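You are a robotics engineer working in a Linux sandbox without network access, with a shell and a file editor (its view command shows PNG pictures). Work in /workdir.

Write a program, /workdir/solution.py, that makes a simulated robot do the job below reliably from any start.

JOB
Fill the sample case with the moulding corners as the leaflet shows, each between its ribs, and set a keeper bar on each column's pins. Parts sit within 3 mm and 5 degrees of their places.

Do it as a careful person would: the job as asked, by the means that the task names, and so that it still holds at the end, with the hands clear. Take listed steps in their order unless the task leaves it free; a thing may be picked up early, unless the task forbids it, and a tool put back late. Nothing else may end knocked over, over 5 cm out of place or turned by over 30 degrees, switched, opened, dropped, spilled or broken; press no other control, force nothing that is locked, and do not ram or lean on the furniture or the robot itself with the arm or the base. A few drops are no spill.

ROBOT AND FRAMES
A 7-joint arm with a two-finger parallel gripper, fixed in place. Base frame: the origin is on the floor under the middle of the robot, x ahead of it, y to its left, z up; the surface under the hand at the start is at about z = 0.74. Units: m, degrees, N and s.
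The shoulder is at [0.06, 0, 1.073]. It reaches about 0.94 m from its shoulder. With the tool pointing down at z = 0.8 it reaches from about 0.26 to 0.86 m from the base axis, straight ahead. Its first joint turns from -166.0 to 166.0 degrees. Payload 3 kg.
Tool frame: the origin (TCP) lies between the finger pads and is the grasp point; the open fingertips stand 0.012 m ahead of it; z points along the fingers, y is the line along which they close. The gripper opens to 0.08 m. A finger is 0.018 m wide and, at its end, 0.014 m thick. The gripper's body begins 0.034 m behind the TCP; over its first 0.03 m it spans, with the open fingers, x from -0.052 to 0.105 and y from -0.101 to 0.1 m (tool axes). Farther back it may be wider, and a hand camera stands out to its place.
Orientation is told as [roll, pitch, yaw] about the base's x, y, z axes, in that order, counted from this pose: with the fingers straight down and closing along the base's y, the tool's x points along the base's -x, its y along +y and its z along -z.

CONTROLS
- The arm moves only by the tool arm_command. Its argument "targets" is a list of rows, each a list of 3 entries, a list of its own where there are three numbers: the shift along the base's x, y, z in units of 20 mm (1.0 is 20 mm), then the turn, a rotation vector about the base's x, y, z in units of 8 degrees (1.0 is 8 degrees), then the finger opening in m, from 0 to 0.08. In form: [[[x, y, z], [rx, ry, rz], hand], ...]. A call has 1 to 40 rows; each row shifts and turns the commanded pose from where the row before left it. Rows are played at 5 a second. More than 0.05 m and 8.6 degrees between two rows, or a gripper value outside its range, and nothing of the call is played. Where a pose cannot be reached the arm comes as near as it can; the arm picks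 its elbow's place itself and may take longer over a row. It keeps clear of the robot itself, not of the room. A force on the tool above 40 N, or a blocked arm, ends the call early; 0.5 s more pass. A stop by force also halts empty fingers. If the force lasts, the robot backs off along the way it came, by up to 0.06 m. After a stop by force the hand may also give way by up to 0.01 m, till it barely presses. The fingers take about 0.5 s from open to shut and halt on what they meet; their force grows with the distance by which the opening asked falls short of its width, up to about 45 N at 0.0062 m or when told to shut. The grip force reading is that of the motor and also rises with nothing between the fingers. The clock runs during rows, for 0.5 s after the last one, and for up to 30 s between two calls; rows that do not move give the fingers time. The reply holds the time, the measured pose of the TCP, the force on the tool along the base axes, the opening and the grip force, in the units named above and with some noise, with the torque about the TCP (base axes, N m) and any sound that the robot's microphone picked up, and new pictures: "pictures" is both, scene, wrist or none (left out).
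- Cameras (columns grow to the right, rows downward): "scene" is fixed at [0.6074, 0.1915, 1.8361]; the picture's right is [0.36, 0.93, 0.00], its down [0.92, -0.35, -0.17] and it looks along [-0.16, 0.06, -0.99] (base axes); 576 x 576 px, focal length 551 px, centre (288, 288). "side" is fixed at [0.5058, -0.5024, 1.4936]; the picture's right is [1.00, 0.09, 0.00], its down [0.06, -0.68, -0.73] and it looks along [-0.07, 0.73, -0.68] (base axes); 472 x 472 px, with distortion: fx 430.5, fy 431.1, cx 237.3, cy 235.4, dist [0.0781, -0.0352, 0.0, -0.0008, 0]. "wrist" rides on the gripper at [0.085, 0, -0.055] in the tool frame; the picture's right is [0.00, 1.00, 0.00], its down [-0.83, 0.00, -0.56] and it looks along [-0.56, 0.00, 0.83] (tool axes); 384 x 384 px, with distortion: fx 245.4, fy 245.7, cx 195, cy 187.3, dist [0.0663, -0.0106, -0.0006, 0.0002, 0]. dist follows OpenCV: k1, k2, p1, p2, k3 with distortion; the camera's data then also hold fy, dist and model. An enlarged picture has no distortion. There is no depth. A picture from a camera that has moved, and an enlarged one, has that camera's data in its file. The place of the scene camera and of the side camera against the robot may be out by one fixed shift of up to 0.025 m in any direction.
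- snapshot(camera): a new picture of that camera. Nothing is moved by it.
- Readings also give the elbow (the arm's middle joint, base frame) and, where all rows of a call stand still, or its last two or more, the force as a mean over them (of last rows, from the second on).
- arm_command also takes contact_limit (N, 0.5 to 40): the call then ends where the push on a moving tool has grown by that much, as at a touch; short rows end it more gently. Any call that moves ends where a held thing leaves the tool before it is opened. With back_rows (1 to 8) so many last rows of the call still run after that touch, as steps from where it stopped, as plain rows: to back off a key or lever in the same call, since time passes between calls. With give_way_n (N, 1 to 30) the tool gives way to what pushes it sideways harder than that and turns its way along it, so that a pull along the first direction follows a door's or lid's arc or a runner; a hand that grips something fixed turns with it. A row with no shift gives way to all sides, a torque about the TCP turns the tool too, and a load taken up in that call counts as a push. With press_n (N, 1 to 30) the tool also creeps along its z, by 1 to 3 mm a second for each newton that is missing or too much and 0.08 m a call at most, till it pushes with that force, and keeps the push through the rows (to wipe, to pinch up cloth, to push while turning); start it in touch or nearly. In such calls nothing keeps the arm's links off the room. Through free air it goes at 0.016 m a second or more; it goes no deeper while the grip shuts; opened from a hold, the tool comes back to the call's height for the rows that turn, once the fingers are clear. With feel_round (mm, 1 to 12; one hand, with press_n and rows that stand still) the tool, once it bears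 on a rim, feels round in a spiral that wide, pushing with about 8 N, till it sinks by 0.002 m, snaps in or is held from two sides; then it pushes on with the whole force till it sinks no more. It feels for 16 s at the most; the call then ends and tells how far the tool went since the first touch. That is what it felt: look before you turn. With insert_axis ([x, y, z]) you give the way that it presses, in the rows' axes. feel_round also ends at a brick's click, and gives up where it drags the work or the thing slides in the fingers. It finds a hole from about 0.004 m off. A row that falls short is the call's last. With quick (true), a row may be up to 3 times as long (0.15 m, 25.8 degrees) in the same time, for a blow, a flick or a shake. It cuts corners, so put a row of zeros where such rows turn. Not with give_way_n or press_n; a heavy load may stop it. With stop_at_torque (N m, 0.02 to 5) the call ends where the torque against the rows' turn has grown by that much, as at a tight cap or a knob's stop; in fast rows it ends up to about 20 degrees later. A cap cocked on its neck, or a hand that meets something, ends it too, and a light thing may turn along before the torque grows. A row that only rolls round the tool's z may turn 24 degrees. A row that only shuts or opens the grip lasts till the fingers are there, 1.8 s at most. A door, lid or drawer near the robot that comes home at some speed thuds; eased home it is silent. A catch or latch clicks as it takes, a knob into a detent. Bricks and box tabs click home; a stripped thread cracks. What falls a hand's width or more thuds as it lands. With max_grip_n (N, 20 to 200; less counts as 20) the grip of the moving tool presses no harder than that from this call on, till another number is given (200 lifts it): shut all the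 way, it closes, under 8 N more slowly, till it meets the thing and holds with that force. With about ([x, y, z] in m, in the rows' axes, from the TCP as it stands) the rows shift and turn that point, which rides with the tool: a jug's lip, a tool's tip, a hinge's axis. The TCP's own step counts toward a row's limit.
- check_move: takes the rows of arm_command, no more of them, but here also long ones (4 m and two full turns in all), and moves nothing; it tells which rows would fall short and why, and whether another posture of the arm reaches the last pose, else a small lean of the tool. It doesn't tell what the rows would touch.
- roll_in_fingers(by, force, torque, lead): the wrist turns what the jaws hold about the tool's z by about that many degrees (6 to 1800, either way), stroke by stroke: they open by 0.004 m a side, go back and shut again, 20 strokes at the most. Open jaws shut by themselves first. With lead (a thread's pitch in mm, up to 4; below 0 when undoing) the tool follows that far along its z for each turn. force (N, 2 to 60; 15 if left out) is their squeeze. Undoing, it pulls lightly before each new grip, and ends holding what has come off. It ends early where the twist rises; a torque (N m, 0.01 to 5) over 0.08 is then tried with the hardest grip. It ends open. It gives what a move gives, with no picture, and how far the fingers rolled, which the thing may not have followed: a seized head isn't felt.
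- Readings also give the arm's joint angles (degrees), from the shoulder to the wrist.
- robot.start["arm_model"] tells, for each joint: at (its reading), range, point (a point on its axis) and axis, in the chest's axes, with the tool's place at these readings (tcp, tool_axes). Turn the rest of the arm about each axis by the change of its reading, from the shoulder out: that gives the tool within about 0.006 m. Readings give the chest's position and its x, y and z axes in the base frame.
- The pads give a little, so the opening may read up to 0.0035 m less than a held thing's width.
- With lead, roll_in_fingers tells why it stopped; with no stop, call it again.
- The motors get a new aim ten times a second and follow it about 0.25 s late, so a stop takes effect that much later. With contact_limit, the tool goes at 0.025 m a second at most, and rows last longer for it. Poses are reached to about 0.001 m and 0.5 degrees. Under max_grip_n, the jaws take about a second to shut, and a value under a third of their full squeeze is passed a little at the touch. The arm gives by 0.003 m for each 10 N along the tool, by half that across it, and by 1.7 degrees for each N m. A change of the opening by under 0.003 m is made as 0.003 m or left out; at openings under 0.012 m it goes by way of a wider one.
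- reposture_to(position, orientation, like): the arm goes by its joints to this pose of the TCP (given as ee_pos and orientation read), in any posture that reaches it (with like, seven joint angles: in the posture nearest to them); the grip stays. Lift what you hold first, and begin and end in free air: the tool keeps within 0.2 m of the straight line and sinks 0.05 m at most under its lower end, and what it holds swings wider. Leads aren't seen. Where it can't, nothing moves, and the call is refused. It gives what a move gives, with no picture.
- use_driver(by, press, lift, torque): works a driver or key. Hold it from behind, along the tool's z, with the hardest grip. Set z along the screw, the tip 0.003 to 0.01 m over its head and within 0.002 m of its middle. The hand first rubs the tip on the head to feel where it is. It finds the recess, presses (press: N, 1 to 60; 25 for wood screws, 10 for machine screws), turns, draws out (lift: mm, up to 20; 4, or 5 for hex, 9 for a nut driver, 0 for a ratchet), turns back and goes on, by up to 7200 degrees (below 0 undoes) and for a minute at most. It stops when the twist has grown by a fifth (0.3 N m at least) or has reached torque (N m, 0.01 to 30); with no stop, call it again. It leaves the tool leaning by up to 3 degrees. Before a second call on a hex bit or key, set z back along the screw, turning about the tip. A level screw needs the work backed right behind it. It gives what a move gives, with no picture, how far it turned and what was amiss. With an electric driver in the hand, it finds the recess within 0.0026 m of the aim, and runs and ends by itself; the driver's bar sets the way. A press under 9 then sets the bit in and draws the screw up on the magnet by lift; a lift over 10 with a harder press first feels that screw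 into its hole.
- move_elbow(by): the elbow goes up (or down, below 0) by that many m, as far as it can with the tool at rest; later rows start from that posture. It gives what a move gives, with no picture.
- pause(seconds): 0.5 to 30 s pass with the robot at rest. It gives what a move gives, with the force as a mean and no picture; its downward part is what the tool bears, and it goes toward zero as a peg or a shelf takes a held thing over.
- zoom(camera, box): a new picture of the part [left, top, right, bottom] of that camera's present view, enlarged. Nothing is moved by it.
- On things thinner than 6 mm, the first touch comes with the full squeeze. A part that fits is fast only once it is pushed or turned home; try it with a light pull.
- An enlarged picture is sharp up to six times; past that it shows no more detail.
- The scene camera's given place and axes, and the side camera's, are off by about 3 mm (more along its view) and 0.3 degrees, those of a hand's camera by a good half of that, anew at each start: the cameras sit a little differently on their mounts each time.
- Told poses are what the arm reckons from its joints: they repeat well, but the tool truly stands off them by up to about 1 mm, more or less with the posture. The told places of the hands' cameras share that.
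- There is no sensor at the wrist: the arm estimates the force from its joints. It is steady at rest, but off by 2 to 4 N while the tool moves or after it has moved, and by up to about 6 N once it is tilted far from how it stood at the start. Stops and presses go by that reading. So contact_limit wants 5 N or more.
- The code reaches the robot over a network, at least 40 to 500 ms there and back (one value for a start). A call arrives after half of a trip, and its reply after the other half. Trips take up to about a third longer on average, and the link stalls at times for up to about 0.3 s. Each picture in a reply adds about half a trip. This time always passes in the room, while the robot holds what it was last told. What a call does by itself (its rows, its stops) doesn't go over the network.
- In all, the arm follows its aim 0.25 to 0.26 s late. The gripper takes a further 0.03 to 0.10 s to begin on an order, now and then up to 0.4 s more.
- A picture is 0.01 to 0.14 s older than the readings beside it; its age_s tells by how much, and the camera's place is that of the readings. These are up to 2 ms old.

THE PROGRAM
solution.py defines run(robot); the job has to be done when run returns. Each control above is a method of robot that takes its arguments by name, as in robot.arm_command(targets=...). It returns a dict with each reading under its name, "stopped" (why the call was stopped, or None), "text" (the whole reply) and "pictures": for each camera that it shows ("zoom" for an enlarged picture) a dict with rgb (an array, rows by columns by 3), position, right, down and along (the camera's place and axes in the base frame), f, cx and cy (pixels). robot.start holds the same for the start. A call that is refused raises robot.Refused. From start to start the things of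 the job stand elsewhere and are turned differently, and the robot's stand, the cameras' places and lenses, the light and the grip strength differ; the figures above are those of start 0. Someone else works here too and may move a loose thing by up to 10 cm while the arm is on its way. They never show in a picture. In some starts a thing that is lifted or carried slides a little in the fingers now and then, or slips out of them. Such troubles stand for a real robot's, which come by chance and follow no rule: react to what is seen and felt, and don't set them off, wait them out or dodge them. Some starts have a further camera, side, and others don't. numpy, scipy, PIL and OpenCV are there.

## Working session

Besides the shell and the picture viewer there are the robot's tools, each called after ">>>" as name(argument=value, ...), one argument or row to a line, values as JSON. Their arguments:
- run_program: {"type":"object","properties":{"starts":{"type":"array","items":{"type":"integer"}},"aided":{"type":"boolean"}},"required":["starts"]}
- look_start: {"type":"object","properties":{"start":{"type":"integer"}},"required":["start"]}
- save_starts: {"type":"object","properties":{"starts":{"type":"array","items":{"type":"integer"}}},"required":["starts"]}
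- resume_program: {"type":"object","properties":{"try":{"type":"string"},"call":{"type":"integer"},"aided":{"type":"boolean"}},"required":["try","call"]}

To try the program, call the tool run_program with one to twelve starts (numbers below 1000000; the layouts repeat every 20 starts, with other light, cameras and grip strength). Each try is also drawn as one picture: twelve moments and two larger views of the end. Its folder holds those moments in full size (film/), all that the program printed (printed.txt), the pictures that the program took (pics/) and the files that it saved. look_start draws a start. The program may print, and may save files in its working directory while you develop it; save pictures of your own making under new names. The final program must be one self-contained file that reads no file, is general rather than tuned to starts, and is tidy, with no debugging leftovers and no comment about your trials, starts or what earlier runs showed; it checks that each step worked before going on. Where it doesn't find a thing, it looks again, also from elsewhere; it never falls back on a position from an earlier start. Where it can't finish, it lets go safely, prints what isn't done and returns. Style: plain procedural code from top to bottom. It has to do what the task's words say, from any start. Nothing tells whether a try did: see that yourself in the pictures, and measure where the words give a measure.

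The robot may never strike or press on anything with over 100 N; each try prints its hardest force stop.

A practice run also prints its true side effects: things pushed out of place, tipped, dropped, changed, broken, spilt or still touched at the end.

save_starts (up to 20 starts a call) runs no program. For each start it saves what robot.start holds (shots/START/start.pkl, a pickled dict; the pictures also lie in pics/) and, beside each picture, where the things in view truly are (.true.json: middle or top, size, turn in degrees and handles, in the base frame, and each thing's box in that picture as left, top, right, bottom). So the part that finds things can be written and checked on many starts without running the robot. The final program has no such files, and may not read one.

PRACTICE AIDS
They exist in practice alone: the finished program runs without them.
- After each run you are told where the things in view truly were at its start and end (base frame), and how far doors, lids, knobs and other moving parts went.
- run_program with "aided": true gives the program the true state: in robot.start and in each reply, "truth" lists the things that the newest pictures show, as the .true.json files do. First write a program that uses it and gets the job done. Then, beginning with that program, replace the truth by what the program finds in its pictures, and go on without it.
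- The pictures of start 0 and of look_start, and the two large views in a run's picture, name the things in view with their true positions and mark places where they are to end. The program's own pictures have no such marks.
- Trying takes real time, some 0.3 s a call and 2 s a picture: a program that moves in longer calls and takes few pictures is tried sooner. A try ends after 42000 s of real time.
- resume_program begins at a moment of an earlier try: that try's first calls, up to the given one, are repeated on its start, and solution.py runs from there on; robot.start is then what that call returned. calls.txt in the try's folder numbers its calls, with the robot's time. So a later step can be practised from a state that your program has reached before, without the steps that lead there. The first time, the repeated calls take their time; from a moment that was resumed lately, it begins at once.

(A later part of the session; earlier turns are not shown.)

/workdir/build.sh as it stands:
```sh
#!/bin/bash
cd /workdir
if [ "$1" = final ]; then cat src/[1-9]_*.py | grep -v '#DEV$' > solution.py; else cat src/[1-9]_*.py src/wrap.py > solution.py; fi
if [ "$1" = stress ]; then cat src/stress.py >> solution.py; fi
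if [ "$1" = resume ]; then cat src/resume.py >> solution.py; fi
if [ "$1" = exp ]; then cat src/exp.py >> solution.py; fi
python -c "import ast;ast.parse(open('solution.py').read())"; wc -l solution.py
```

```bash
cd /workdir && ./build.sh final && sed -n 1,420p solution.py
```

```text
1168 solution.py
"""Fill the sample case with the moulding corners as the leaflet shows, then set the keeper bars.

Poses are 4 x 4 matrices and lengths are in metres.
Case frame: middle of the felt, x the way the ribs point, y to the left, z up.
Corner frame: underside of the outer point, x and y along the two legs, z up.
Bar frame: middle of the underside, x along the bar, z up.
"""
from contextlib import suppress
from itertools import combinations, permutations, product
from types import SimpleNamespace

import cv2
import numpy as np
from numpy.linalg import inv, norm
from scipy.optimize import least_squares
from scipy.spatial import cKDTree
from scipy.spatial.transform import Rotation

PROFILES = ("flat", "round", "stepped")  # the case's columns, left to right
WIDTH = {"flat": 0.014, "round": 0.018, "stepped": 0.022, "bar": 0.013}
LEG = 0.062
ROWS = 5
COLUMN_PITCH, ROW_PITCH, FIRST_ROW = 0.100, 0.048, 0.124
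RIB_OFFSET = 0.00235  # from a seated corner's side to the middle of the rib
RIB_TOP, WALL_TOP = 0.006, 0.008
PIN_X, POST_TOP, PIN_TOP = 0.143, 0.018, 0.031
BAR_HALF, BAR_HEIGHT, HOLE_RADIUS = 0.152, 0.010, 0.0035
MAT_Z = -0.010  # the case stands on the mat
EDGE_STEP = 0.002  # between the points along a model's edges
CELL = 0.002  # of the plans in which things are looked for
SQUARE = np.array([(1, 1, 0), (-1, 1, 0), (-1, -1, 0), (1, -1, 0)])
STOPS = np.concatenate([SQUARE * (x, y, 0) + (0, 0, -0.002) for d in np.linspace(0.008, 0.032, 7)
                        for x, y in ((0.162 - d, 0.167), (0.171, 0.158 - d))])  # blocks that hold the case

# Colours as multiples of the brightness round about, white-balanced on the felt.
PALETTE = {"black": (0.5, 0.48, 0.46), "white": (1.9, 1.82, 1.71), "gold": (1.75, 1.33, 0.39),
           "red": (1.6, 0.54, 0.5), "brown": (0.82, 0.57, 0.44),
           "wood": (1.5, 1.2, 0.78), "mat": (1, 1.05, 0.9), "felt": (1, 1, 1)}
COLOURS = list(PALETTE)

LEVELS = (MAT_Z - 0.003, 0.003, 0.017)  # where a thing may lie: mat or table, felt or ribs, other things
GOOD_MATCH, FAIR_MATCH = 0.4, 0.3  # of edges, to find a thing and to follow it

TOOL_DOWN = np.diag([-1.0, 1.0, -1.0, 1.0])
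OPEN = 0.08
PAD = 0.007  # from the TCP to the spot where the pads hold a thing
TRAVEL = 0.080  # height of the empty hand over the felt
LENS, GAZE = np.array([0.085, 0.0, -0.055]), np.array([-0.56, 0.0, 0.83])  # hand camera, tool frame
HAND_BOXES = np.array([[(-0.052, -0.101, -0.1), (0.052, 0.101, -0.034)],  # the gripper's body
                       [(0.052, -0.05, -0.1), (0.105, 0.05, -0.040)]])  # the camera
HAND_POINTS = np.array([point for box in HAND_BOXES for point in product(*np.linspace(*box, 4).T)])


class Setback(Exception):
    """A step has not worked and can be tried again."""


class Unfinished(Exception):
    """The job cannot go on."""


# ---------------------------------------------------------------- poses

def pose(position=(0, 0, 0), yaw=0.0, pitch=0.0, roll=0.0):
    matrix = np.eye(4)
    matrix[:3, :3] = Rotation.from_euler("xyz", [roll, pitch, yaw], degrees=True).as_matrix()
    matrix[:3, 3] = position
    return matrix


def nudge(twist):
    """The pose for a shift (three numbers) and a rotation vector (three more)."""
    matrix = np.eye(4)
    matrix[:3, :3] = Rotation.from_rotvec(twist[3:]).as_matrix()
    matrix[:3, 3] = twist[:3]
    return matrix


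def apply(matrix, points):
    return np.asarray(points) @ matrix[:3, :3].T + matrix[:3, 3]


def raised(matrix, by):
    return pose((0, 0, by)) @ matrix


def heading(matrix):
    return np.degrees(np.arctan2(matrix[1, 0], matrix[0, 0]))


def tilt(matrix):
    return np.degrees(np.arccos(np.clip(matrix[2, 2], -1, 1)))


def roll_of(tool):
    """The roll about the tool's x that would make its jaws close level."""
    return np.degrees(np.arctan2(tool[2, 1], -tool[2, 2]))


def angle_between(a, b):
    return np.degrees(Rotation.from_matrix(a[:3, :3].T @ b[:3, :3]).magnitude())


# ---------------------------------------------------------------- shapes

def skin(rings):
    """The outward-facing triangles of a surface through a row of closed rings."""
    rings = np.asarray(rings, float)
    a, b = rings[:-1], rings[1:]
    a2, b2 = np.roll(a, -1, 1), np.roll(b, -1, 1)
    faces = np.concatenate([np.stack([a, a2, b2], 2), np.stack([a, b2, b], 2)]).reshape(-1, 3, 3)
    faces = faces[norm(np.cross(faces[:, 1] - faces[:, 0], faces[:, 2] - faces[:, 0]), axis=1) > 1e-12]
    return faces if np.linalg.det(faces).sum() > 0 else faces[:, ::-1]


def mitred(section, length):
    """Two legs of this cross-section (inward, up), joined at a right angle."""
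    core = [tuple(np.mean(section, 0))] * len(section)
    return skin([[(length, v, z) for v, z in core], [(length, v, z) for v, z in section],
                 [(v, v, z) for v, z in section],
                 [(v, length, z) for v, z in section], [(v, length, z) for v, z in core]])


def turned(section):
    """A round body from (radius, height) pairs."""
    angles = np.linspace(0, 2 * np.pi, 16, endpoint=False)
    return skin([[(r * np.cos(a), r * np.sin(a), z) for a in angles] for r, z in section])


def boxed(section):
    """A rectangular body from (half length, half width, height) triples."""
    return skin([[(x, y, z), (-x, y, z), (-x, -y, z), (x, -y, z)] for x, y, z in section])


def shape_of(faces):
    """A mesh with points along its edges, each with the edge's direction and two face normals."""
    normals = np.cross(faces[:, 1] - faces[:, 0], faces[:, 2] - faces[:, 0])
    normals /= norm(normals, axis=1, keepdims=True)
    first_side, samples = {}, []
    for face, normal in zip(faces.round(7), normals):
        for a, b in zip(face, np.roll(face, -1, 0)):
            first_side[(*a, *b)] = normal
            other = first_side.get((*b, *a))
            if other is not None and normal @ other < 0.9995:
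                count = max(1, round(norm(b - a) / EDGE_STEP))
                samples += [(a + (b - a) * (k + 0.5) / count, (b - a) / norm(b - a), normal, other)
                            for k in range(count)]
    points, directions, left, right = np.array(samples).transpose(1, 0, 2)
    return SimpleNamespace(faces=faces, points=points, directions=directions, left=left, right=right,
                           middle=points.mean(0))


def slot(column, row):
    return pose((FIRST_ROW - row * ROW_PITCH, (1 - column) * COLUMN_PITCH, 0), 135)


def ribs():
    """Each rib's slot, its distance inward from the corner's outer side, and its length."""
    for (column, profile), row in product(enumerate(PROFILES), range(ROWS)):
        yield slot(column, row), -RIB_OFFSET, 0.030
        yield slot(column, row), WIDTH[profile] + RIB_OFFSET, 0.045


def build_shapes():
    tops = {"flat": [(0.014, 0.0157), (0, 0.0157)],
            "round": [(0.009 + 0.009 * np.cos(a), 0.0105 + 0.0065 * np.sin(a)) for a in np.linspace(0, np.pi, 9)],
            "stepped": [(0.022, 0.0104), (0.015, 0.0104), (0.015, 0.0137), (0.008, 0.0137), (0.008, 0.017),
                        (0, 0.017)]}
    shapes = {}
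    for profile, top in tops.items():
        w = WIDTH[profile]
        rebate = [(0, 0), (w - 0.004, 0), (w - 0.004, 0.003), (w, 0.003)]
        shapes[profile] = shape_of(mitred(rebate + top, LEG))

    x, y = BAR_HALF, WIDTH["bar"] / 2
    hole_rim = turned([(HOLE_RADIUS, BAR_HEIGHT - 1e-4), (HOLE_RADIUS, BAR_HEIGHT + 1e-5), (0, BAR_HEIGHT + 1e-5)])
    bar = [boxed([(0, 0, 0), (x, y, 0), (x, y, BAR_HEIGHT), (0, 0, BAR_HEIGHT)])]
    shapes["bar"] = shape_of(np.concatenate(bar + [hole_rim + (end, 0, 0) for end in (PIN_X, -PIN_X)]))

    case = [boxed([(0, 0, MAT_Z), (0.162, 0.158, MAT_Z), (0.162, 0.158, WALL_TOP), (0.156, 0.152, WALL_TOP),
                   (0.156, 0.152, 0), (0, 0, 0)])]
    roof = [(-0.0015, 0), (0.0015, 0), (0.0015, 0.0048), (0, RIB_TOP), (-0.0015, 0.0048)]
    case += [apply(at, mitred([(inward + v, z) for v, z in roof], length)) for at, inward, length in ribs()]
    pin = turned([(0, 0), (0.006, 0), (0.006, POST_TOP), (0.0025, POST_TOP), (0.0025, PIN_TOP - 0.0016),
                  (0.0014, PIN_TOP), (0, PIN_TOP)])
    case += [pin + (end, side * COLUMN_PITCH, 0) for end, side in product((PIN_X, -PIN_X), (1, 0, -1))]
    shapes["case"] = shape_of(np.concatenate(case))
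    return shapes


SHAPES = build_shapes()


def footprint(kind):
    w = WIDTH[kind]
    if kind == "bar":
        return SQUARE * (BAR_HALF, w / 2, 0)
    return np.array([(0, 0, 0), (LEG, 0, 0), (LEG, w, 0), (w, w, 0), (w, LEG, 0), (0, LEG, 0)])


def spine(kind):
    """Points along the middle of a thing, just under its top."""
    if kind == "bar":
        return [(x, 0, BAR_HEIGHT - 0.002) for x in np.linspace(-0.135, 0.135, 12)]
    v = WIDTH[kind] / 2
    return [point for u in np.linspace(0.01, 0.055, 6) for point in ((u, v, 0.013), (v, u, 0.013))]


def mesh_of(thing):
    return apply(thing.at, SHAPES[thing.kind].faces)


def middle_of(kind, at):
    return apply(at, footprint(kind).mean(0))


def mismatch(kind, a, b, axes=3):
    """The most that any corner of the outline differs between two poses; with two axes, as seen from above."""
    return norm((apply(a, footprint(kind)) - apply(b, footprint(kind)))[:, :axes], axis=1).max()


def finger_faces(opening):
    """A generous hull round both fingers, in the tool frame."""
    section = [(0, 0.007, 0.007, 0.0135), (0.0105, -0.001, 0.0155, 0.0135), (0.012, -0.001, 0.018, -0.007),
               (0.014, 0.002, 0.032, -0.045), (0, 0.007, 0.007, -0.045)]
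    return np.concatenate([skin([[(end * x, side * (opening / 2 + y), z)
                                  for end, y in ((1, inner), (-1, inner), (-1, outer), (1, outer))]
                                 for x, inner, outer, z in section]) for side in (1, -1)])


# ---------------------------------------------------------------- pictures

def view_of(picture, mount=np.eye(4)):
    """A picture with its camera and its colour gradients."""
    camera = np.eye(4)
    axes = np.stack([picture["right"], picture["down"], picture["along"]], 1)
    camera[:3, :3], camera[:3, 3] = Rotation.from_matrix(axes).as_matrix(), picture["position"]
    rgb = np.asarray(picture["rgb"], np.float32)
    opponent = cv2.GaussianBlur(rgb @ np.float32([[0.33, 1, 0.5], [0.34, -1, 0.5], [0.33, 0, -1]]), (0, 0), 0.7)
    dx, dy = cv2.Sobel(opponent, -1, 1, 0) / 8, cv2.Sobel(opponent, -1, 0, 1) / 8
    contrast = norm(np.hypot(dx, dy), axis=2) / (cv2.GaussianBlur(rgb.mean(2), (0, 0), 1.5) + 15)
    return SimpleNamespace(rgb=rgb, camera=camera @ mount, fingers=np.empty((0, 3, 3)),
                           dx=dx, dy=dy, edges=np.log(0.03 + contrast),
                           focal=np.array([picture["f"], picture.get("fy", picture["f"])]),
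                           centre=np.array([picture["cx"], picture["cy"]]) - 0.5,
                           lens=picture.get("dist", np.zeros(5)))


def project(view, points):
    local = apply(inv(view.camera), points)
    depth = np.maximum(local[..., 2], 1e-3)
    x, y = local[..., 0] / depth, local[..., 1] / depth
    k1, k2, p1, p2, k3 = view.lens
    r = np.minimum(x * x + y * y, 2)
    gain = 1 + r * (k1 + r * (k2 + r * k3))
    bent = [x * gain + 2 * p1 * x * y + p2 * (r + 2 * x * x), y * gain + 2 * p2 * x * y + p1 * (r + 2 * y * y)]
    return np.stack(bent, -1) * view.focal + view.centre


def sample(image, pixels):
    """The image's values at a grid of pixel positions."""
    return cv2.remap(image, np.float32(pixels), None, cv2.INTER_CUBIC, borderMode=cv2.BORDER_REPLICATE)


def in_sight(view, points, faces):
    """Which points lie in the picture and behind none of these triangles or the fingers."""
    pixels = project(view, points)
    seen = (pixels.min(1) > 3) & (pixels.max(1) < len(view.rgb) - 4)
    eye = view.camera[:3, 3]
    faces = np.concatenate([view.fingers, *faces]) - eye
    faces = faces[np.linalg.det(faces) < -1e-13]
    rays = points[seen] - eye
    a, b, c = np.float32(inv(faces).transpose(2, 0, 1)) @ np.float32(rays.T)
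    seen[seen] = ~((a >= 0) & (b >= 0) & (c >= 0) & (a + b + c > 1 + 0.0004 / norm(rays, axis=1))).any(0)
    return seen


def visible_edges(view, shape, at, blockers=(), creases=True):
    """The points and directions of the shape's edges that the view shows."""
    to_eye = apply(inv(at), view.camera[:3, 3]) - shape.points
    left, right = (to_eye * shape.left).sum(1) > 0, (to_eye * shape.right).sum(1) > 0
    sharp = (shape.left * shape.right).sum(1) < 0.75
    keep = (left ^ right) | (left & right & sharp & creases)
    keep[keep] = in_sight(view, apply(at, shape.points[keep]), [apply(at, shape.faces), *blockers])
    return shape.points[keep], shape.directions[keep]


def find_edges(view, at, points, directions, reach):
    """Across each model edge: its normal in the picture, the way to the best edge found, and a weight."""
    pixels = project(view, apply(at, points))
    along = project(view, apply(at, points + 1e-4 * directions)) - pixels
    along /= norm(along, axis=1, keepdims=True) + 1e-12
    normals = along[:, ::-1] * (-1, 1)
    steps = np.arange(-reach - 1, reach + 1.01, 0.5)
    slope = 0
    for shift in (-1.5, 0, 1.5):
        line = (pixels + shift * along)[:, None] + steps[:, None] * normals[:, None]
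        slope += sample(view.dx, line) * normals[:, :1, None] + sample(view.dy, line) * normals[:, 1:, None]
    strength = norm(slope, axis=2) / 3
    before, here, after = strength[:, :-2], strength[:, 1:-1], strength[:, 2:]
    merit = ((here >= before) & (here > after) & (here > 0.8)) * np.sqrt(here) * np.exp(-(steps[1:-1] / reach) ** 2)
    best = np.arange(len(points)), merit.argmax(1)
    fraction = 0.25 * (before - after)[best] / np.minimum((before - 2 * here + after)[best], -1e-6)
    weights = (merit[best] > 0) * np.minimum(here[best] / 4, 1)
    return normals, steps[1:-1][best[1]] + np.clip(fraction, -0.25, 0.25), weights


def edge_match(view, at, points, directions):
    """The correlation between the model's edges and the picture's, in a band round the former."""
    ends = project(view, apply(at, points[:, None] + directions[:, None] * [[-EDGE_STEP / 2], [EDGE_STEP / 2]]))
    drawn = cv2.polylines(np.zeros(view.edges.shape, np.uint8), np.int32(ends * 16), False, 255, 1, cv2.LINE_AA, 4)
    band = cv2.dilate(drawn, np.ones((7, 7), np.uint8)) > 0
    return np.corrcoef(np.minimum(cv2.GaussianBlur(drawn, (0, 0), 1.2), 100)[band], view.edges[band])[0, 1]


def fit(views, kind, guess, slack, reaches, pivot=None, blockers=()):
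    """Fit a shape's edges to the views. Returns its pose and how well the edges match (up to 1).

    slack is how far the guess may be off, along and about the pivot's axes (mm and degrees);
    reaches are the pixels to search in each round; blockers are meshes that may hide the shape.
    """
    shape = SHAPES[kind]
    pivot = guess @ pose(shape.middle) if pivot is None else pivot
    offset = inv(pivot) @ guess
    scale = np.r_[np.array(slack[:3]) / 1000, np.radians(slack[3:])]
    if kind == "bar" and len(views) == 1:
        scale[3] = 0  # too narrow for one view to show a roll about its length
    change, at = np.zeros(6), guess
    for turn, reach in enumerate(reaches):
        if turn % 2 == 0:
            edges = [(view, *visible_edges(view, shape, at, blockers, creases=kind != "case")) for view in views]
            edges = [(view, points, directions) for view, points, directions in edges if len(points) >= 40]
            if not edges:
                return guess, 0.0
        varied = [pivot @ nudge((change + 1e-3 * axis) * scale) @ offset for axis in np.eye(6)]
        rows = []
        for view, points, directions in edges:
            normals, gaps, weights = find_edges(view, at, points, directions, reach)
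            shifts = project(view, [apply(other, points) for other in varied]) - project(view, apply(at, points))
            rows.append(np.c_[(shifts * normals).sum(2).T / 1e-3, gaps, weights])
        rows = np.concatenate(rows)
        slopes, gaps, weights, step = rows[:, :6], rows[:, 6], rows[:, 7], np.zeros(6)
        for spread in np.linspace(reach, reach / 3, 6):
            weighted = slopes.T * weights / (1 + ((gaps - slopes @ step) / spread) ** 2) ** 2 / reach ** 2
            step = np.linalg.solve(weighted @ slopes + np.eye(6), weighted @ gaps - change)
        change += step
        at = pivot @ nudge(change * scale) @ offset
    counts = [len(points) for _, points, _ in edges]
    return at, np.dot([edge_match(view, at, *edge) for view, *edge in edges], counts) / max(sum(counts), 110)


def follow(views, kind, expected, alternatives, slack, **options):
    """Fit a thing where it is expected; a freer fit from another pose wins only if it is clearly better."""
    at, match = fit(views, kind, expected, (0.5, 0.5, 0.4, 0.3, 0.4, 0.5), (3, 2, 1.5, 1.5), **options)
    fits = [fit(views, kind, guess, slack, (10, 8, 5, 3, 2, 1.5), **options) for guess in alternatives]
    rival = max(fits, key=lambda entry: entry[1])
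    return rival if rival[1] > match + 0.04 else (at, match)


def grid(middle, half_x, half_y, cell=CELL):
    """Level points: columns run along x, rows along y."""
    x, y = np.meshgrid(np.arange(-half_x, half_x, cell), np.arange(-half_y, half_y, cell))
    return np.stack([x, y, 0 * x], -1) + middle


def drawing(outlines, yaw, radius, cell=CELL):
    """Turned outlines in the sixteenths of a cell that OpenCV draws with, for a pattern of this radius."""
    return [np.int32((apply(pose(yaw=yaw), outline)[:, :2] / cell + radius) * 16) for outline in outlines]


def spot_case(view, around, half):
    """The case's rough pose, from the pattern of its wooden ribs and walls; None if it is not distinct."""
    def thin_lines(image):
        return cv2.GaussianBlur(image, (0, 0), 1) - cv2.GaussianBlur(image, (0, 0), 2.5)

    radius, cell = 80, 0.003
    points = grid(around, half, half, cell)
    plan = sample(view.rgb, project(view, points))
    wood = np.clip(100 * thin_lines((plan[..., 0] - plan[..., 2]) / (plan.sum(2) + 60)), -1, 1)
    lines = [apply(at, [(length, v, 0), (v, v, 0), (v, length, 0)]) for at, v, length in ribs()]
    lines.append(SQUARE[[0, 1, 2, 3, 0]] * (0.159, 0.155, 0))
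    matches = []
    for yaw in np.arange(0, 360, 1.5):
        pattern = np.zeros((2 * radius + 1, 2 * radius + 1), np.uint8)
        cv2.polylines(pattern, drawing(lines, yaw, radius, cell), False, 255, 1, cv2.LINE_AA, 4)
        pattern = thin_lines(np.float32(pattern))
        _, score, _, (x, y) = cv2.minMaxLoc(cv2.matchTemplate(wood, pattern / abs(pattern).sum(), cv2.TM_CCORR))
        matches.append((score, yaw, points[y + radius, x + radius]))
    score, yaw, middle = max(matches)
    rival = max(other for other, turn, _ in matches if abs((turn - yaw + 180) % 360 - 180) > 20)
    return raised(pose(middle, yaw), -0.004) if score > max(0.15, 1.4 * rival) else None


def colour_shares(rgb, balance):
    """For each pixel, how far it belongs to each colour of the palette."""
    def tint(colours):
        r, g, b = np.moveaxis(np.log(np.maximum(np.float32(colours), 0) + 0.1), -1, 0)
        return np.stack([(r + g + b) / 1.2, 1.3 * np.arcsinh((r - g) / 0.1), 1.5 * np.arcsinh((b - g) / 0.15)], -1)

    level = cv2.GaussianBlur(np.float32(cv2.medianBlur(np.uint8(rgb.mean(2)), 101)), (0, 0), 15) + 1
    relative = cv2.GaussianBlur(rgb, (0, 0), 1) / balance / level[..., None]
    likeness = np.exp(-2 * norm(tint(relative)[:, :, None] - tint(list(PALETTE.values())), axis=3))
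    return likeness / likeness.sum(2, keepdims=True)


def cover(view, faces):
    """Which pixels these triangles cover."""
    mask = np.zeros(view.edges.shape, np.uint8)
    for triangle in np.int32(project(view, faces)):
        cv2.fillConvexPoly(mask, triangle, 1)
    return cv2.dilate(mask, None) > 0


def colour_plan(views, points, colour, things):
    """How far a grid of points shows this colour, apart from the things that have been found.

    Views from straight above count less, as they glare.
    """
    k, plan = COLOURS.index(colour), 0
    known = [mesh_of(thing) for thing in things if thing.colour == colour and not thing.lost]
```

```bash
cd /workdir && sed -n 421,800p solution.py
```

```text
    for view in views:
        shares = view.colours * ~cover(view, view.fingers)[..., None]
        for faces in known:
            shares[cover(view, faces)] = [name == "mat" for name in COLOURS]
        rays = points - view.camera[:3, 3]
        slant = np.degrees(np.arctan2(norm(rays[..., :2], axis=2), -rays[..., 2]))
        weights = np.exp(-((slant - 30) / 18) ** 2)
        plan += cv2.remap(shares, np.float32(project(view, points)), None, cv2.INTER_LINEAR) * weights[..., None]
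    leading = plan[..., :ROWS].argmax(2) == k if k < ROWS else True
    return np.float32(leading * plan[..., k] / (plan.sum(2) + 0.01))


def peaks_of(scores, least):
    """The rows and columns of the local maxima, highest first."""
    peaks = np.argwhere((scores == cv2.dilate(scores, np.ones((5, 5), np.uint8))) & (scores > least))
    return sorted(map(tuple, peaks), key=lambda peak: -scores[peak])


def spot_corners(share, points):
    """The poses of the middles of L-shaped patches in one colour's plan, the clearest first."""
    outline, radius = footprint("round") - footprint("round").mean(0), 28
    share = cv2.morphologyEx(share, cv2.MORPH_TOPHAT, np.ones((19, 19), np.uint8))
    patterns, scores = [], []
    for yaw in range(0, 360, 5):
        inside = np.zeros((2 * radius + 1, 2 * radius + 1), np.uint8)
        cv2.fillPoly(inside, drawing([outline], yaw, radius), 1, shift=4)
        around = cv2.dilate(inside, np.ones((7, 7), np.uint8)) - inside
        patterns.append(inside)
        scores.append(cv2.filter2D(share, -1, inside / inside.sum() - around / around.sum(),
                                   borderType=cv2.BORDER_CONSTANT))
    turns, taken, spots = np.argmax(scores, 0), np.pad(np.zeros(share.shape, np.uint8), radius), []
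    for row, column in peaks_of(np.max(scores, 0), 0.15):
        inside = patterns[turns[row, column]]
        patch = taken[row:row + len(inside), column:column + len(inside)]
        if (patch & inside).sum() < 0.35 * inside.sum():
            patch |= inside
            spots.append(pose(points[row, column], 5 * turns[row, column]))
    return spots


def spot_bars(wood, points):
    """The poses of strips of wood with a hole at either end, the clearest first."""
    rim = np.uint8(abs(norm(np.mgrid[-3:4, -3:4], axis=0) * CELL - 0.0048) < 0.001)
    holes = cv2.erode(wood, rim) - wood
    spots = []
    for a, b in combinations(peaks_of(holes, 0.02)[:60], 2):
        way = points[b] - points[a]
        strip = wood[tuple(np.int32(np.linspace(a, b, 40) + 0.5).T)].mean()
        if abs(norm(way) - 2 * PIN_X) < 0.012 and strip > 0.35:
            spots.append((strip * min(holes[a], holes[b]), points[a] + way / 2, np.arctan2(way[1], way[0])))
    return [pose(middle, np.degrees(yaw)) for _, middle, yaw in sorted(spots, key=lambda spot: -spot[0])]


def read_panel(panel, balance):
    """The colours by column in a picture of the case at 2 mm a pixel, and their lead over the next best order."""
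    shares = colour_shares(panel, balance)
    certainty, colours = np.inf, []
    for column, profile in enumerate(PROFILES):
        v = WIDTH[profile] / 2
        legs = [point for u in (0.035, 0.042, 0.049) for point in ((u, v, 0), (v, u, 0))]
        x, y, _ = np.int32([apply(slot(column, row), legs) / 0.002 + (81.5, 79.5, 0) for row in range(ROWS)]).T
        votes = shares[y, x, :ROWS].mean(0)
        orders = sorted((votes[range(ROWS), order].sum(), order) for order in permutations(range(ROWS)))
        (second, _), (best, chosen) = orders[-2:]
        certainty = min(certainty, best - second)
        colours.append([COLOURS[k] for k in chosen])
    return certainty, colours


def read_panels(rgb, balance):
    """The clearest picture of the filled case on the leaflet: its certainty, its colours and its outline.

    The hand camera sees the leaflet upside down, with the case's near left corner at the top right.
    """
    rgb = np.asarray(rgb, np.float32)
    grey = cv2.GaussianBlur(rgb[..., 2], (0, 0), 1)
    paper = cv2.morphologyEx(grey, cv2.MORPH_CLOSE, np.ones((len(grey) * 3 // 4,) * 2, np.uint8))
    readings = [(0, None, None)]
    for darkness in (0.5, 0.6, 0.7, 0.8):
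        ink = cv2.morphologyEx(np.uint8(grey < darkness * paper), cv2.MORPH_OPEN, np.ones((3, 3), np.uint8))
        for contour in cv2.findContours(ink, cv2.RETR_LIST, cv2.CHAIN_APPROX_SIMPLE)[0]:
            hull = cv2.convexHull(contour)
            outline = np.float32(cv2.approxPolyDP(hull, 0.03 * cv2.arcLength(hull, True), True))[:, 0]
            if len(outline) == 4 and cv2.contourArea(outline) > 2500:
                outline = np.roll(outline, -np.argmax(outline @ (1, -1)), 0)
                warp = cv2.getPerspectiveTransform(outline, np.float32([(0, 158), (162, 158), (162, 0), (0, 0)]))
                readings.append((*read_panel(cv2.warpPerspective(rgb, warp, (162, 158)), balance), outline))
    return max(readings, key=lambda reading: reading[0])


# ---------------------------------------------------------------- moving

def take_reading(job, reply):
    roll, pitch, yaw = reply["orientation"]
    job.tool = pose(reply["ee_pos"], yaw, pitch, roll) @ TOOL_DOWN
    job.width, job.joints = reply["gripper_width"], reply["joint angles"]


def wrist_turn(job, tool):
    """The tool's heading from the arm's, counted through the range of the last joint, and the arm's."""
    x, y, _ = tool[:3, 3] - job.shoulder
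    bearing = np.degrees(np.arctan2(y, x))
    return (heading(tool @ TOOL_DOWN) - bearing + 135) % 360 - 135, bearing


def span(job, tool):
    """The distance from the shoulder to the wrist."""
    local = apply(inv(tool), job.shoulder)
    return np.hypot(norm(local[:2]) - norm(job.wrist[:2]), local[2] - job.wrist[2])


def reachable(job, tool):
    """Whether the arm gets there without being stretched, folded up or at the end of its last joint."""
    return 0.19 < span(job, tool) < job.arm_length - 0.015 and -105 < wrist_turn(job, tool)[0] < 195


def straight_line(job, start, goal, step):
    """The poses that lead from one to the other, the wrist turning the way that its range allows."""
    def coordinates(tool):
        roll, pitch, _ = Rotation.from_matrix((tool @ TOOL_DOWN)[:3, :3]).as_euler("xyz", degrees=True)
        return np.r_[tool[:3, 3], sum(wrist_turn(job, tool)), pitch, roll]

    a, b = coordinates(start), coordinates(goal)
    count = int(max(norm((b - a)[:3]) / step, norm((b - a)[3:]) / 7)) + 1
    return [pose(c[:3], *c[3:]) @ TOOL_DOWN for c in np.linspace(a, b, count + 1)[1:]]


def move(job, *goals, step=0.025, opening=None, **options):
    """Go through these poses in straight lines. Returns whether the hand got there."""
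    job.opening = job.opening if opening is None else opening
    path = [job.aim]
    for goal in goals:
        path += straight_line(job, path[-1], goal, step)
    path.append(path[-1])
    rows = [[((b - a)[:3, 3] / 0.02).tolist(),
             (Rotation.from_matrix(b[:3, :3] @ a[:3, :3].T).as_rotvec(degrees=True) / 8).tolist(),
             float(job.opening)] for a, b in zip(path, path[1:])]
    for first in range(0, len(rows), 40):
        reply = job.robot.arm_command(targets=rows[first:first + 40], **options)
        take_reading(job, reply)
        if reply["stopped"]:
            break
    error = inv(path[-1]) @ job.tool
    if reply["stopped"] or norm(error[:3, 3]) > 0.005:
        job.aim = job.tool
        return False
    # Rows count from the commanded pose, which is not told: take it as halfway between aim and reading.
    job.aim = path[-1] @ nudge(np.r_[error[:3, 3], Rotation.from_matrix(error[:3, :3]).as_rotvec()] / 2)
    return True


def at_height(job, tool, height):
    return raised(tool, job.case[2, 3] + height - tool[2, 3])


def rise(job, height=TRAVEL):
    if job.tool[2, 3] < job.case[2, 3] + height - 0.005:
        move(job, raised(job.aim, 0.005), at_height(job, job.aim, height), step=0.015)


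def unwind(job):
    """The upper arm twists little by little: straighten it, high over the case, before a joint runs out."""
    if abs(job.joints[2]) > 50:
        rise(job, 0.12)
        tool = job.case @ pose((-0.02, 0, 0.2)) @ TOOL_DOWN
        move(job, tool, step=0.04)
        turn, bearing = wrist_turn(job, tool)
        with suppress(job.robot.Refused):
            take_reading(job, job.robot.reposture_to(
                position=tool[:3, 3].tolist(), orientation=[0.0, 0.0, float(heading(job.case))],
                like=[float(angle) for angle in (bearing, 10, 0, 130, 0, 40, -turn)]))
        job.aim = job.tool


def look(job):
    """A view from the hand camera, with its colours and the fingers that cover part of it."""
    view = view_of(job.robot.snapshot(camera="wrist")["pictures"]["wrist"], job.mount)
    view.colours = colour_shares(view.rgb, job.balance)
    view.fingers = apply(job.tool, finger_faces(job.width))
    return view


def look_at(job, *sights):
    """Views with the empty hand; a sight is a point of the case frame, a distance, a yaw and a pitch."""
    rise(job)
    unwind(job)
    views = []
    for point, distance, yaw, pitch in sights:
        tools = [pose(apply(job.case, point), heading(job.case) + yaw, pitch + change)
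                 @ TOOL_DOWN @ pose(-LENS - distance * GAZE) for change in sorted(range(-40, 25, 5), key=abs)]
        tools = [tool for tool in tools if reachable(job, tool) and clear_of_backdrop(job, tool)]
        if tools and move(job, tools[0], step=0.04, opening=OPEN):
            views.append(look(job))
    return views


def clear_of_backdrop(job, tool):
    """Whether the hand keeps off the leaflet, which leans back behind the case, and the carton beside it."""
    x, y, z = apply(inv(job.case) @ tool, HAND_POINTS).T
    in_leaflet = (x > 0.2 + 0.55 * z) & (abs(y) < 0.26) & (z < 0.27)
    in_carton = (x > 0.19) & (y > 0.2) & (z < 0.034)
    return not (in_leaflet | in_carton).any()


# ---------------------------------------------------------------- finding things

def locate_case(job):
    """Find the case from afar, then from close by. If that fails, swing the arm aside and look again."""
    pictures = job.robot.start["pictures"]
    for bearing in (None, 0, 50, -30):
        if bearing is not None:
            move(job, pose(yaw=bearing) @ pose((0.42, 0, 1.06), pitch=-15) @ TOOL_DOWN)
            pictures = {name: job.robot.snapshot(camera=name)["pictures"][name] for name in pictures}
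        for picture in pictures.values():
            job.case = spot_case(view_of(picture), (0.3, 0, 0.765), 0.9)
            views = [] if job.case is None else look_at(job, ((0.02, 0, 0), 0.30, 0, 20))
            guess = spot_case(views[0], raised(job.case, 0.004)[:3, 3], 0.32) if views else None
            if guess is not None:
                job.case, match = fit(views, "case", guess, (5, 5, 10, 1, 1, 2), (5, 4, 3, 2, 2, 1.5))
                if match > 0.4:
                    return views[0]
    raise Unfinished("the sample case is nowhere to be seen")


def calibrate(job, overview):
    """See the case from several sides and solve for its pose and for how the hand camera sits on its mount."""
    felt = np.median(sample(overview.rgb, project(overview, apply(job.case, grid(0, 0.12, 0.12)))), (0, 1))
    job.balance = felt / felt.mean()
    views = [overview] + look_at(job, ((0.06, 0.03, 0), 0.17, -50, 0), ((-0.05, 0, 0), 0.16, 0, 20),
                                 ((0, -0.05, 0), 0.17, 50, 0), ((0, 0.05, 0), 0.17, 130, 0))
    told = [view.camera for view in views]
    level = pose(job.case[:3, 3], heading(job.case))
    scale = np.array([0.002] * 3 + [0.004] * 3 + [0.01] * 3 + [0.002, 0.002, 0.02])

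    def errors(change, targets):
        job.mount, job.case = nudge((change * scale)[:6]), level @ nudge((change * scale)[6:])
        for view, camera in zip(views, told):
            view.camera = camera @ job.mount
        return np.concatenate([change] + [(project(view, apply(job.case, points)) - pixels).ravel() * weight
                                          for view, points, pixels, weight in targets])

    for reach in (8, 5, 3):
        targets, matches = [], []
        for view in views:
            at, match = fit([view], "case", job.case, (4, 4, 4, 1, 1, 1), (reach, reach, 4, 3, 2, 1.5))
            points = visible_edges(view, SHAPES["case"], at)[0][::20]
            targets.append((view, points, project(view, apply(at, points)), 8 * match ** 2 / len(points) ** 0.5))
            matches.append(match)
        errors(least_squares(errors, np.zeros(12), args=[targets]).x, targets)
    if len(views) < 3 or np.median(matches) < 0.4:
        raise Unfinished("the ribs of the case cannot be made out")


def read_leaflet(job):
    """The colours of each column from far to near, read twice: from the whole leaflet and enlarged."""
    for y, distance, pitch in ((0, 0.32, -20), (-0.06, 0.30, -10), (0.06, 0.30, -20), (0, 0.38, -25)):
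        for view in look_at(job, ((0.27, y, 0.09), distance, 0, pitch)):
            _, colours, outline = read_panels(view.rgb, job.balance)
            if colours:
                middle, half = outline.mean(0), 0.75 * np.ptp(outline, axis=0).max()
                box = np.clip(np.r_[middle - half, middle + half], 0, len(view.rgb)).astype(int).tolist()
                enlarged = job.robot.zoom(camera="wrist", box=box)["pictures"]["zoom"]
                certainty, again, _ = read_panels(enlarged["rgb"], job.balance)
                if certainty > 0.3 and again == colours:
                    return colours
    raise Unfinished("the leaflet cannot be read")


def meshes_near(job, point, but):
    """The meshes of the things round a point, which may hide something there."""
    return [mesh_of(other) for other in job.things if other is not but and not other.lost
            and (other.kind == "bar" or norm(middle_of(other.kind, other.at) - point) < 0.16)]


def guesses(job, views, things, middle, halves, levels):
    """Rough poses for those things that are lost, from the colours in a part of the case frame at these heights."""
    lost = [thing for thing in things if thing.lost]
    for level, colour in product(levels if views else (), {thing.colour for thing in lost}):
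        points = grid((*middle[:2], level), *halves)
        plan = colour_plan(views, apply(job.case, points + (0, 0, 0.01)), colour, job.things)
        plan[(points[..., 0] > 0.21) & (points[..., 1] > -0.24)] = 0  # the leaflet and the carton
        spots = spot_bars(plan, points) if colour == "wood" else spot_corners(plan, points)
        for thing, spot in product(lost, spots[:7]):
            if thing.colour == colour:
                yield thing, job.case @ spot @ pose(-footprint(thing.kind).mean(0))


def identify(job, views, candidates, tumbled, least=GOOD_MATCH):
    """Fit the lost things from these rough poses and note each where its shape and colour match best."""
    slack, reaches, slants = (5, 5, 1, 1, 1, 5), (6, 5, 4, 3, 2, 2, 1.5, 1.5), [0]
    if tumbled:
        slack, reaches, slants = (15, 15, 15, 25, 25, 20), (14, 12, 10, 8, 6, 5, 4, 3, 2, 1.5), [0, -18, 18]
    fits = []
    for (thing, rough), pitch, roll in product(candidates, slants, slants):
        middle = SHAPES[thing.kind].middle
        guess = rough @ pose(middle, 0, pitch, roll) @ pose(-middle)
        if thing.kind != "bar" or pitch == 0:
            blockers = meshes_near(job, guess[:3, 3], thing)
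            fits.append((*fit(views, thing.kind, guess, slack, reaches, blockers=blockers), thing))
    for at, match, thing in sorted(fits, key=lambda entry: -entry[1]):
        if thing.lost and match > least + 0.15 * (thing.kind == "bar"):  # any straight edge half matches a bar
            if colour_plan(views, apply(at, [spine(thing.kind)]), thing.colour, job.things).mean() > 0.16:
                backward = thing.kind == "bar" and at[:3, 0] @ job.case[:3, 0] < 0
                thing.at, thing.lost = at @ pose(yaw=180 * backward), False


def survey(job, turn):
    """Look over the mat for the lost things; from the second turn on also round it and from other sides."""
    places = [(-0.09, 0.3), (0.02, 0.3), (0.13, 0.3), (0.13, -0.3), (0.02, -0.3), (-0.09, -0.3)]
    if turn:
        places = [(x * sign, y) for y, sign in ((0.42, 1), (0.22, -1), (0, 1), (-0.22, -1), (-0.42, 1))
                  for x in (-0.13, 0, 0.13)]
    views = look_at(job, *[((x, y, 0), 0.24, (0, 35, -35)[turn % 3], 15) for x, y in places])
    candidates = guesses(job, views, job.things, (0, 0), (0.31, 0.6), LEVELS if turn else [MAT_Z])
    identify(job, views, candidates, tumbled=turn > 0)


def search(job, thing):
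    """Find a thing again: round the place where it was last, then everywhere."""
    thing.lost = True
    if thing.at is not None:
        middle = middle_of(thing.kind, inv(job.case) @ thing.at) * (1, 1, 0)
        if thing.kind == "bar":
            sights = [(middle + (x, 0, 0), 0.25, yaw, 15)
                      for x, yaw in ((-0.1, -35), (-0.06, 35), (0.1, 35), (0.14, -35))]
        else:
            sights = [(middle, 0.22, yaw, 10) for yaw in (-55, 15, 85)]
        views = look_at(job, *sights)
        candidates = [(thing, thing.at), *guesses(job, views, job.things, middle, (0.26, 0.2), LEVELS)]
        identify(job, views, candidates, tumbled=True)
    for turn in (1, 2, 3):
        if thing.lost:
            survey(job, turn)
    if thing.lost:
        raise Unfinished(f"the {thing.name} is nowhere to be seen")


# ---------------------------------------------------------------- choosing a grip

def grips(kind):
    """Tool poses in the thing's frame, each with a cost. The camera should overlook the point or a hole."""
    w = WIDTH[kind]
    if kind == "bar":
        along_bar = ((0, 0.073), (1.3, 0.06), (2.7, 0.1), (20, 0.147))
        holds = [(cost + yaw / 180, (end * u, 0, 0.0145), yaw)
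                 for cost, u in along_bar for end, yaw in ((-1, 0), (1, 180))]
    else:
        along_leg = ((0, 0.042), (1.5, 0.047), (1.5, 0.037), (3, 0.052), (20, 0.060))
        holds = [(cost + flip / 60, position, yaw + flip) for (cost, u), flip in product(along_leg, (0, 180))
                 for position, yaw in (((u, w / 2, 0.0175), 0), ((w / 2, u, 0.0175), 90))]
    for (cost, position, yaw), lean in product(holds, range(-35, 21, 5)):
        yield cost + abs(lean) / 5, raised(pose(position, yaw, lean), 0.00012 * abs(lean)) @ TOOL_DOWN


def finger_room(job, tool, width, obstacles):
    """How far each finger can stand off a thing of this width; below zero where the hand does not fit."""
    if not (reachable(job, tool) and reachable(job, at_height(job, tool, TRAVEL)) and clear_of_backdrop(job, tool)):
        return -1
    if apply(inv(job.case) @ tool, HAND_POINTS)[:, 2].min() < 0.005:
        return -1
    local = apply(inv(tool), obstacles)
    if any(((local > low) & (local < high)).all(1).any() for low, high in HAND_BOXES + [[-0.002], [0.002]]):
        return -1
    _, y, z = local[(abs(local[:, 0]) < 0.011) & (local[:, 2] < 0.0105)].T
    thickness = np.interp(z, (-0.034, -0.007, 0.012), (0.028, 0.017, 0.014))
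    return np.min(abs(y) - thickness - width / 2, initial=0.02)


def cramp(job, tool, room):
    """The cost of a pose that folds the arm tightly or leaves the fingers little room."""
    return 150 * max(0, 0.25 - span(job, tool)) + 600 * max(0, 0.006 - room)


def obstacles_for(job, thing):
    """Points on the case's ribs, walls, pins and stops and on the other things."""
    case = SHAPES["case"].points
    others = [apply(other.at, SHAPES[other.kind].points[::2]) for other in job.things
              if other is not thing and not other.lost]
    return np.concatenate([apply(job.case, np.r_[case[case[:, 2] > 0.005], STOPS]), *others])
```

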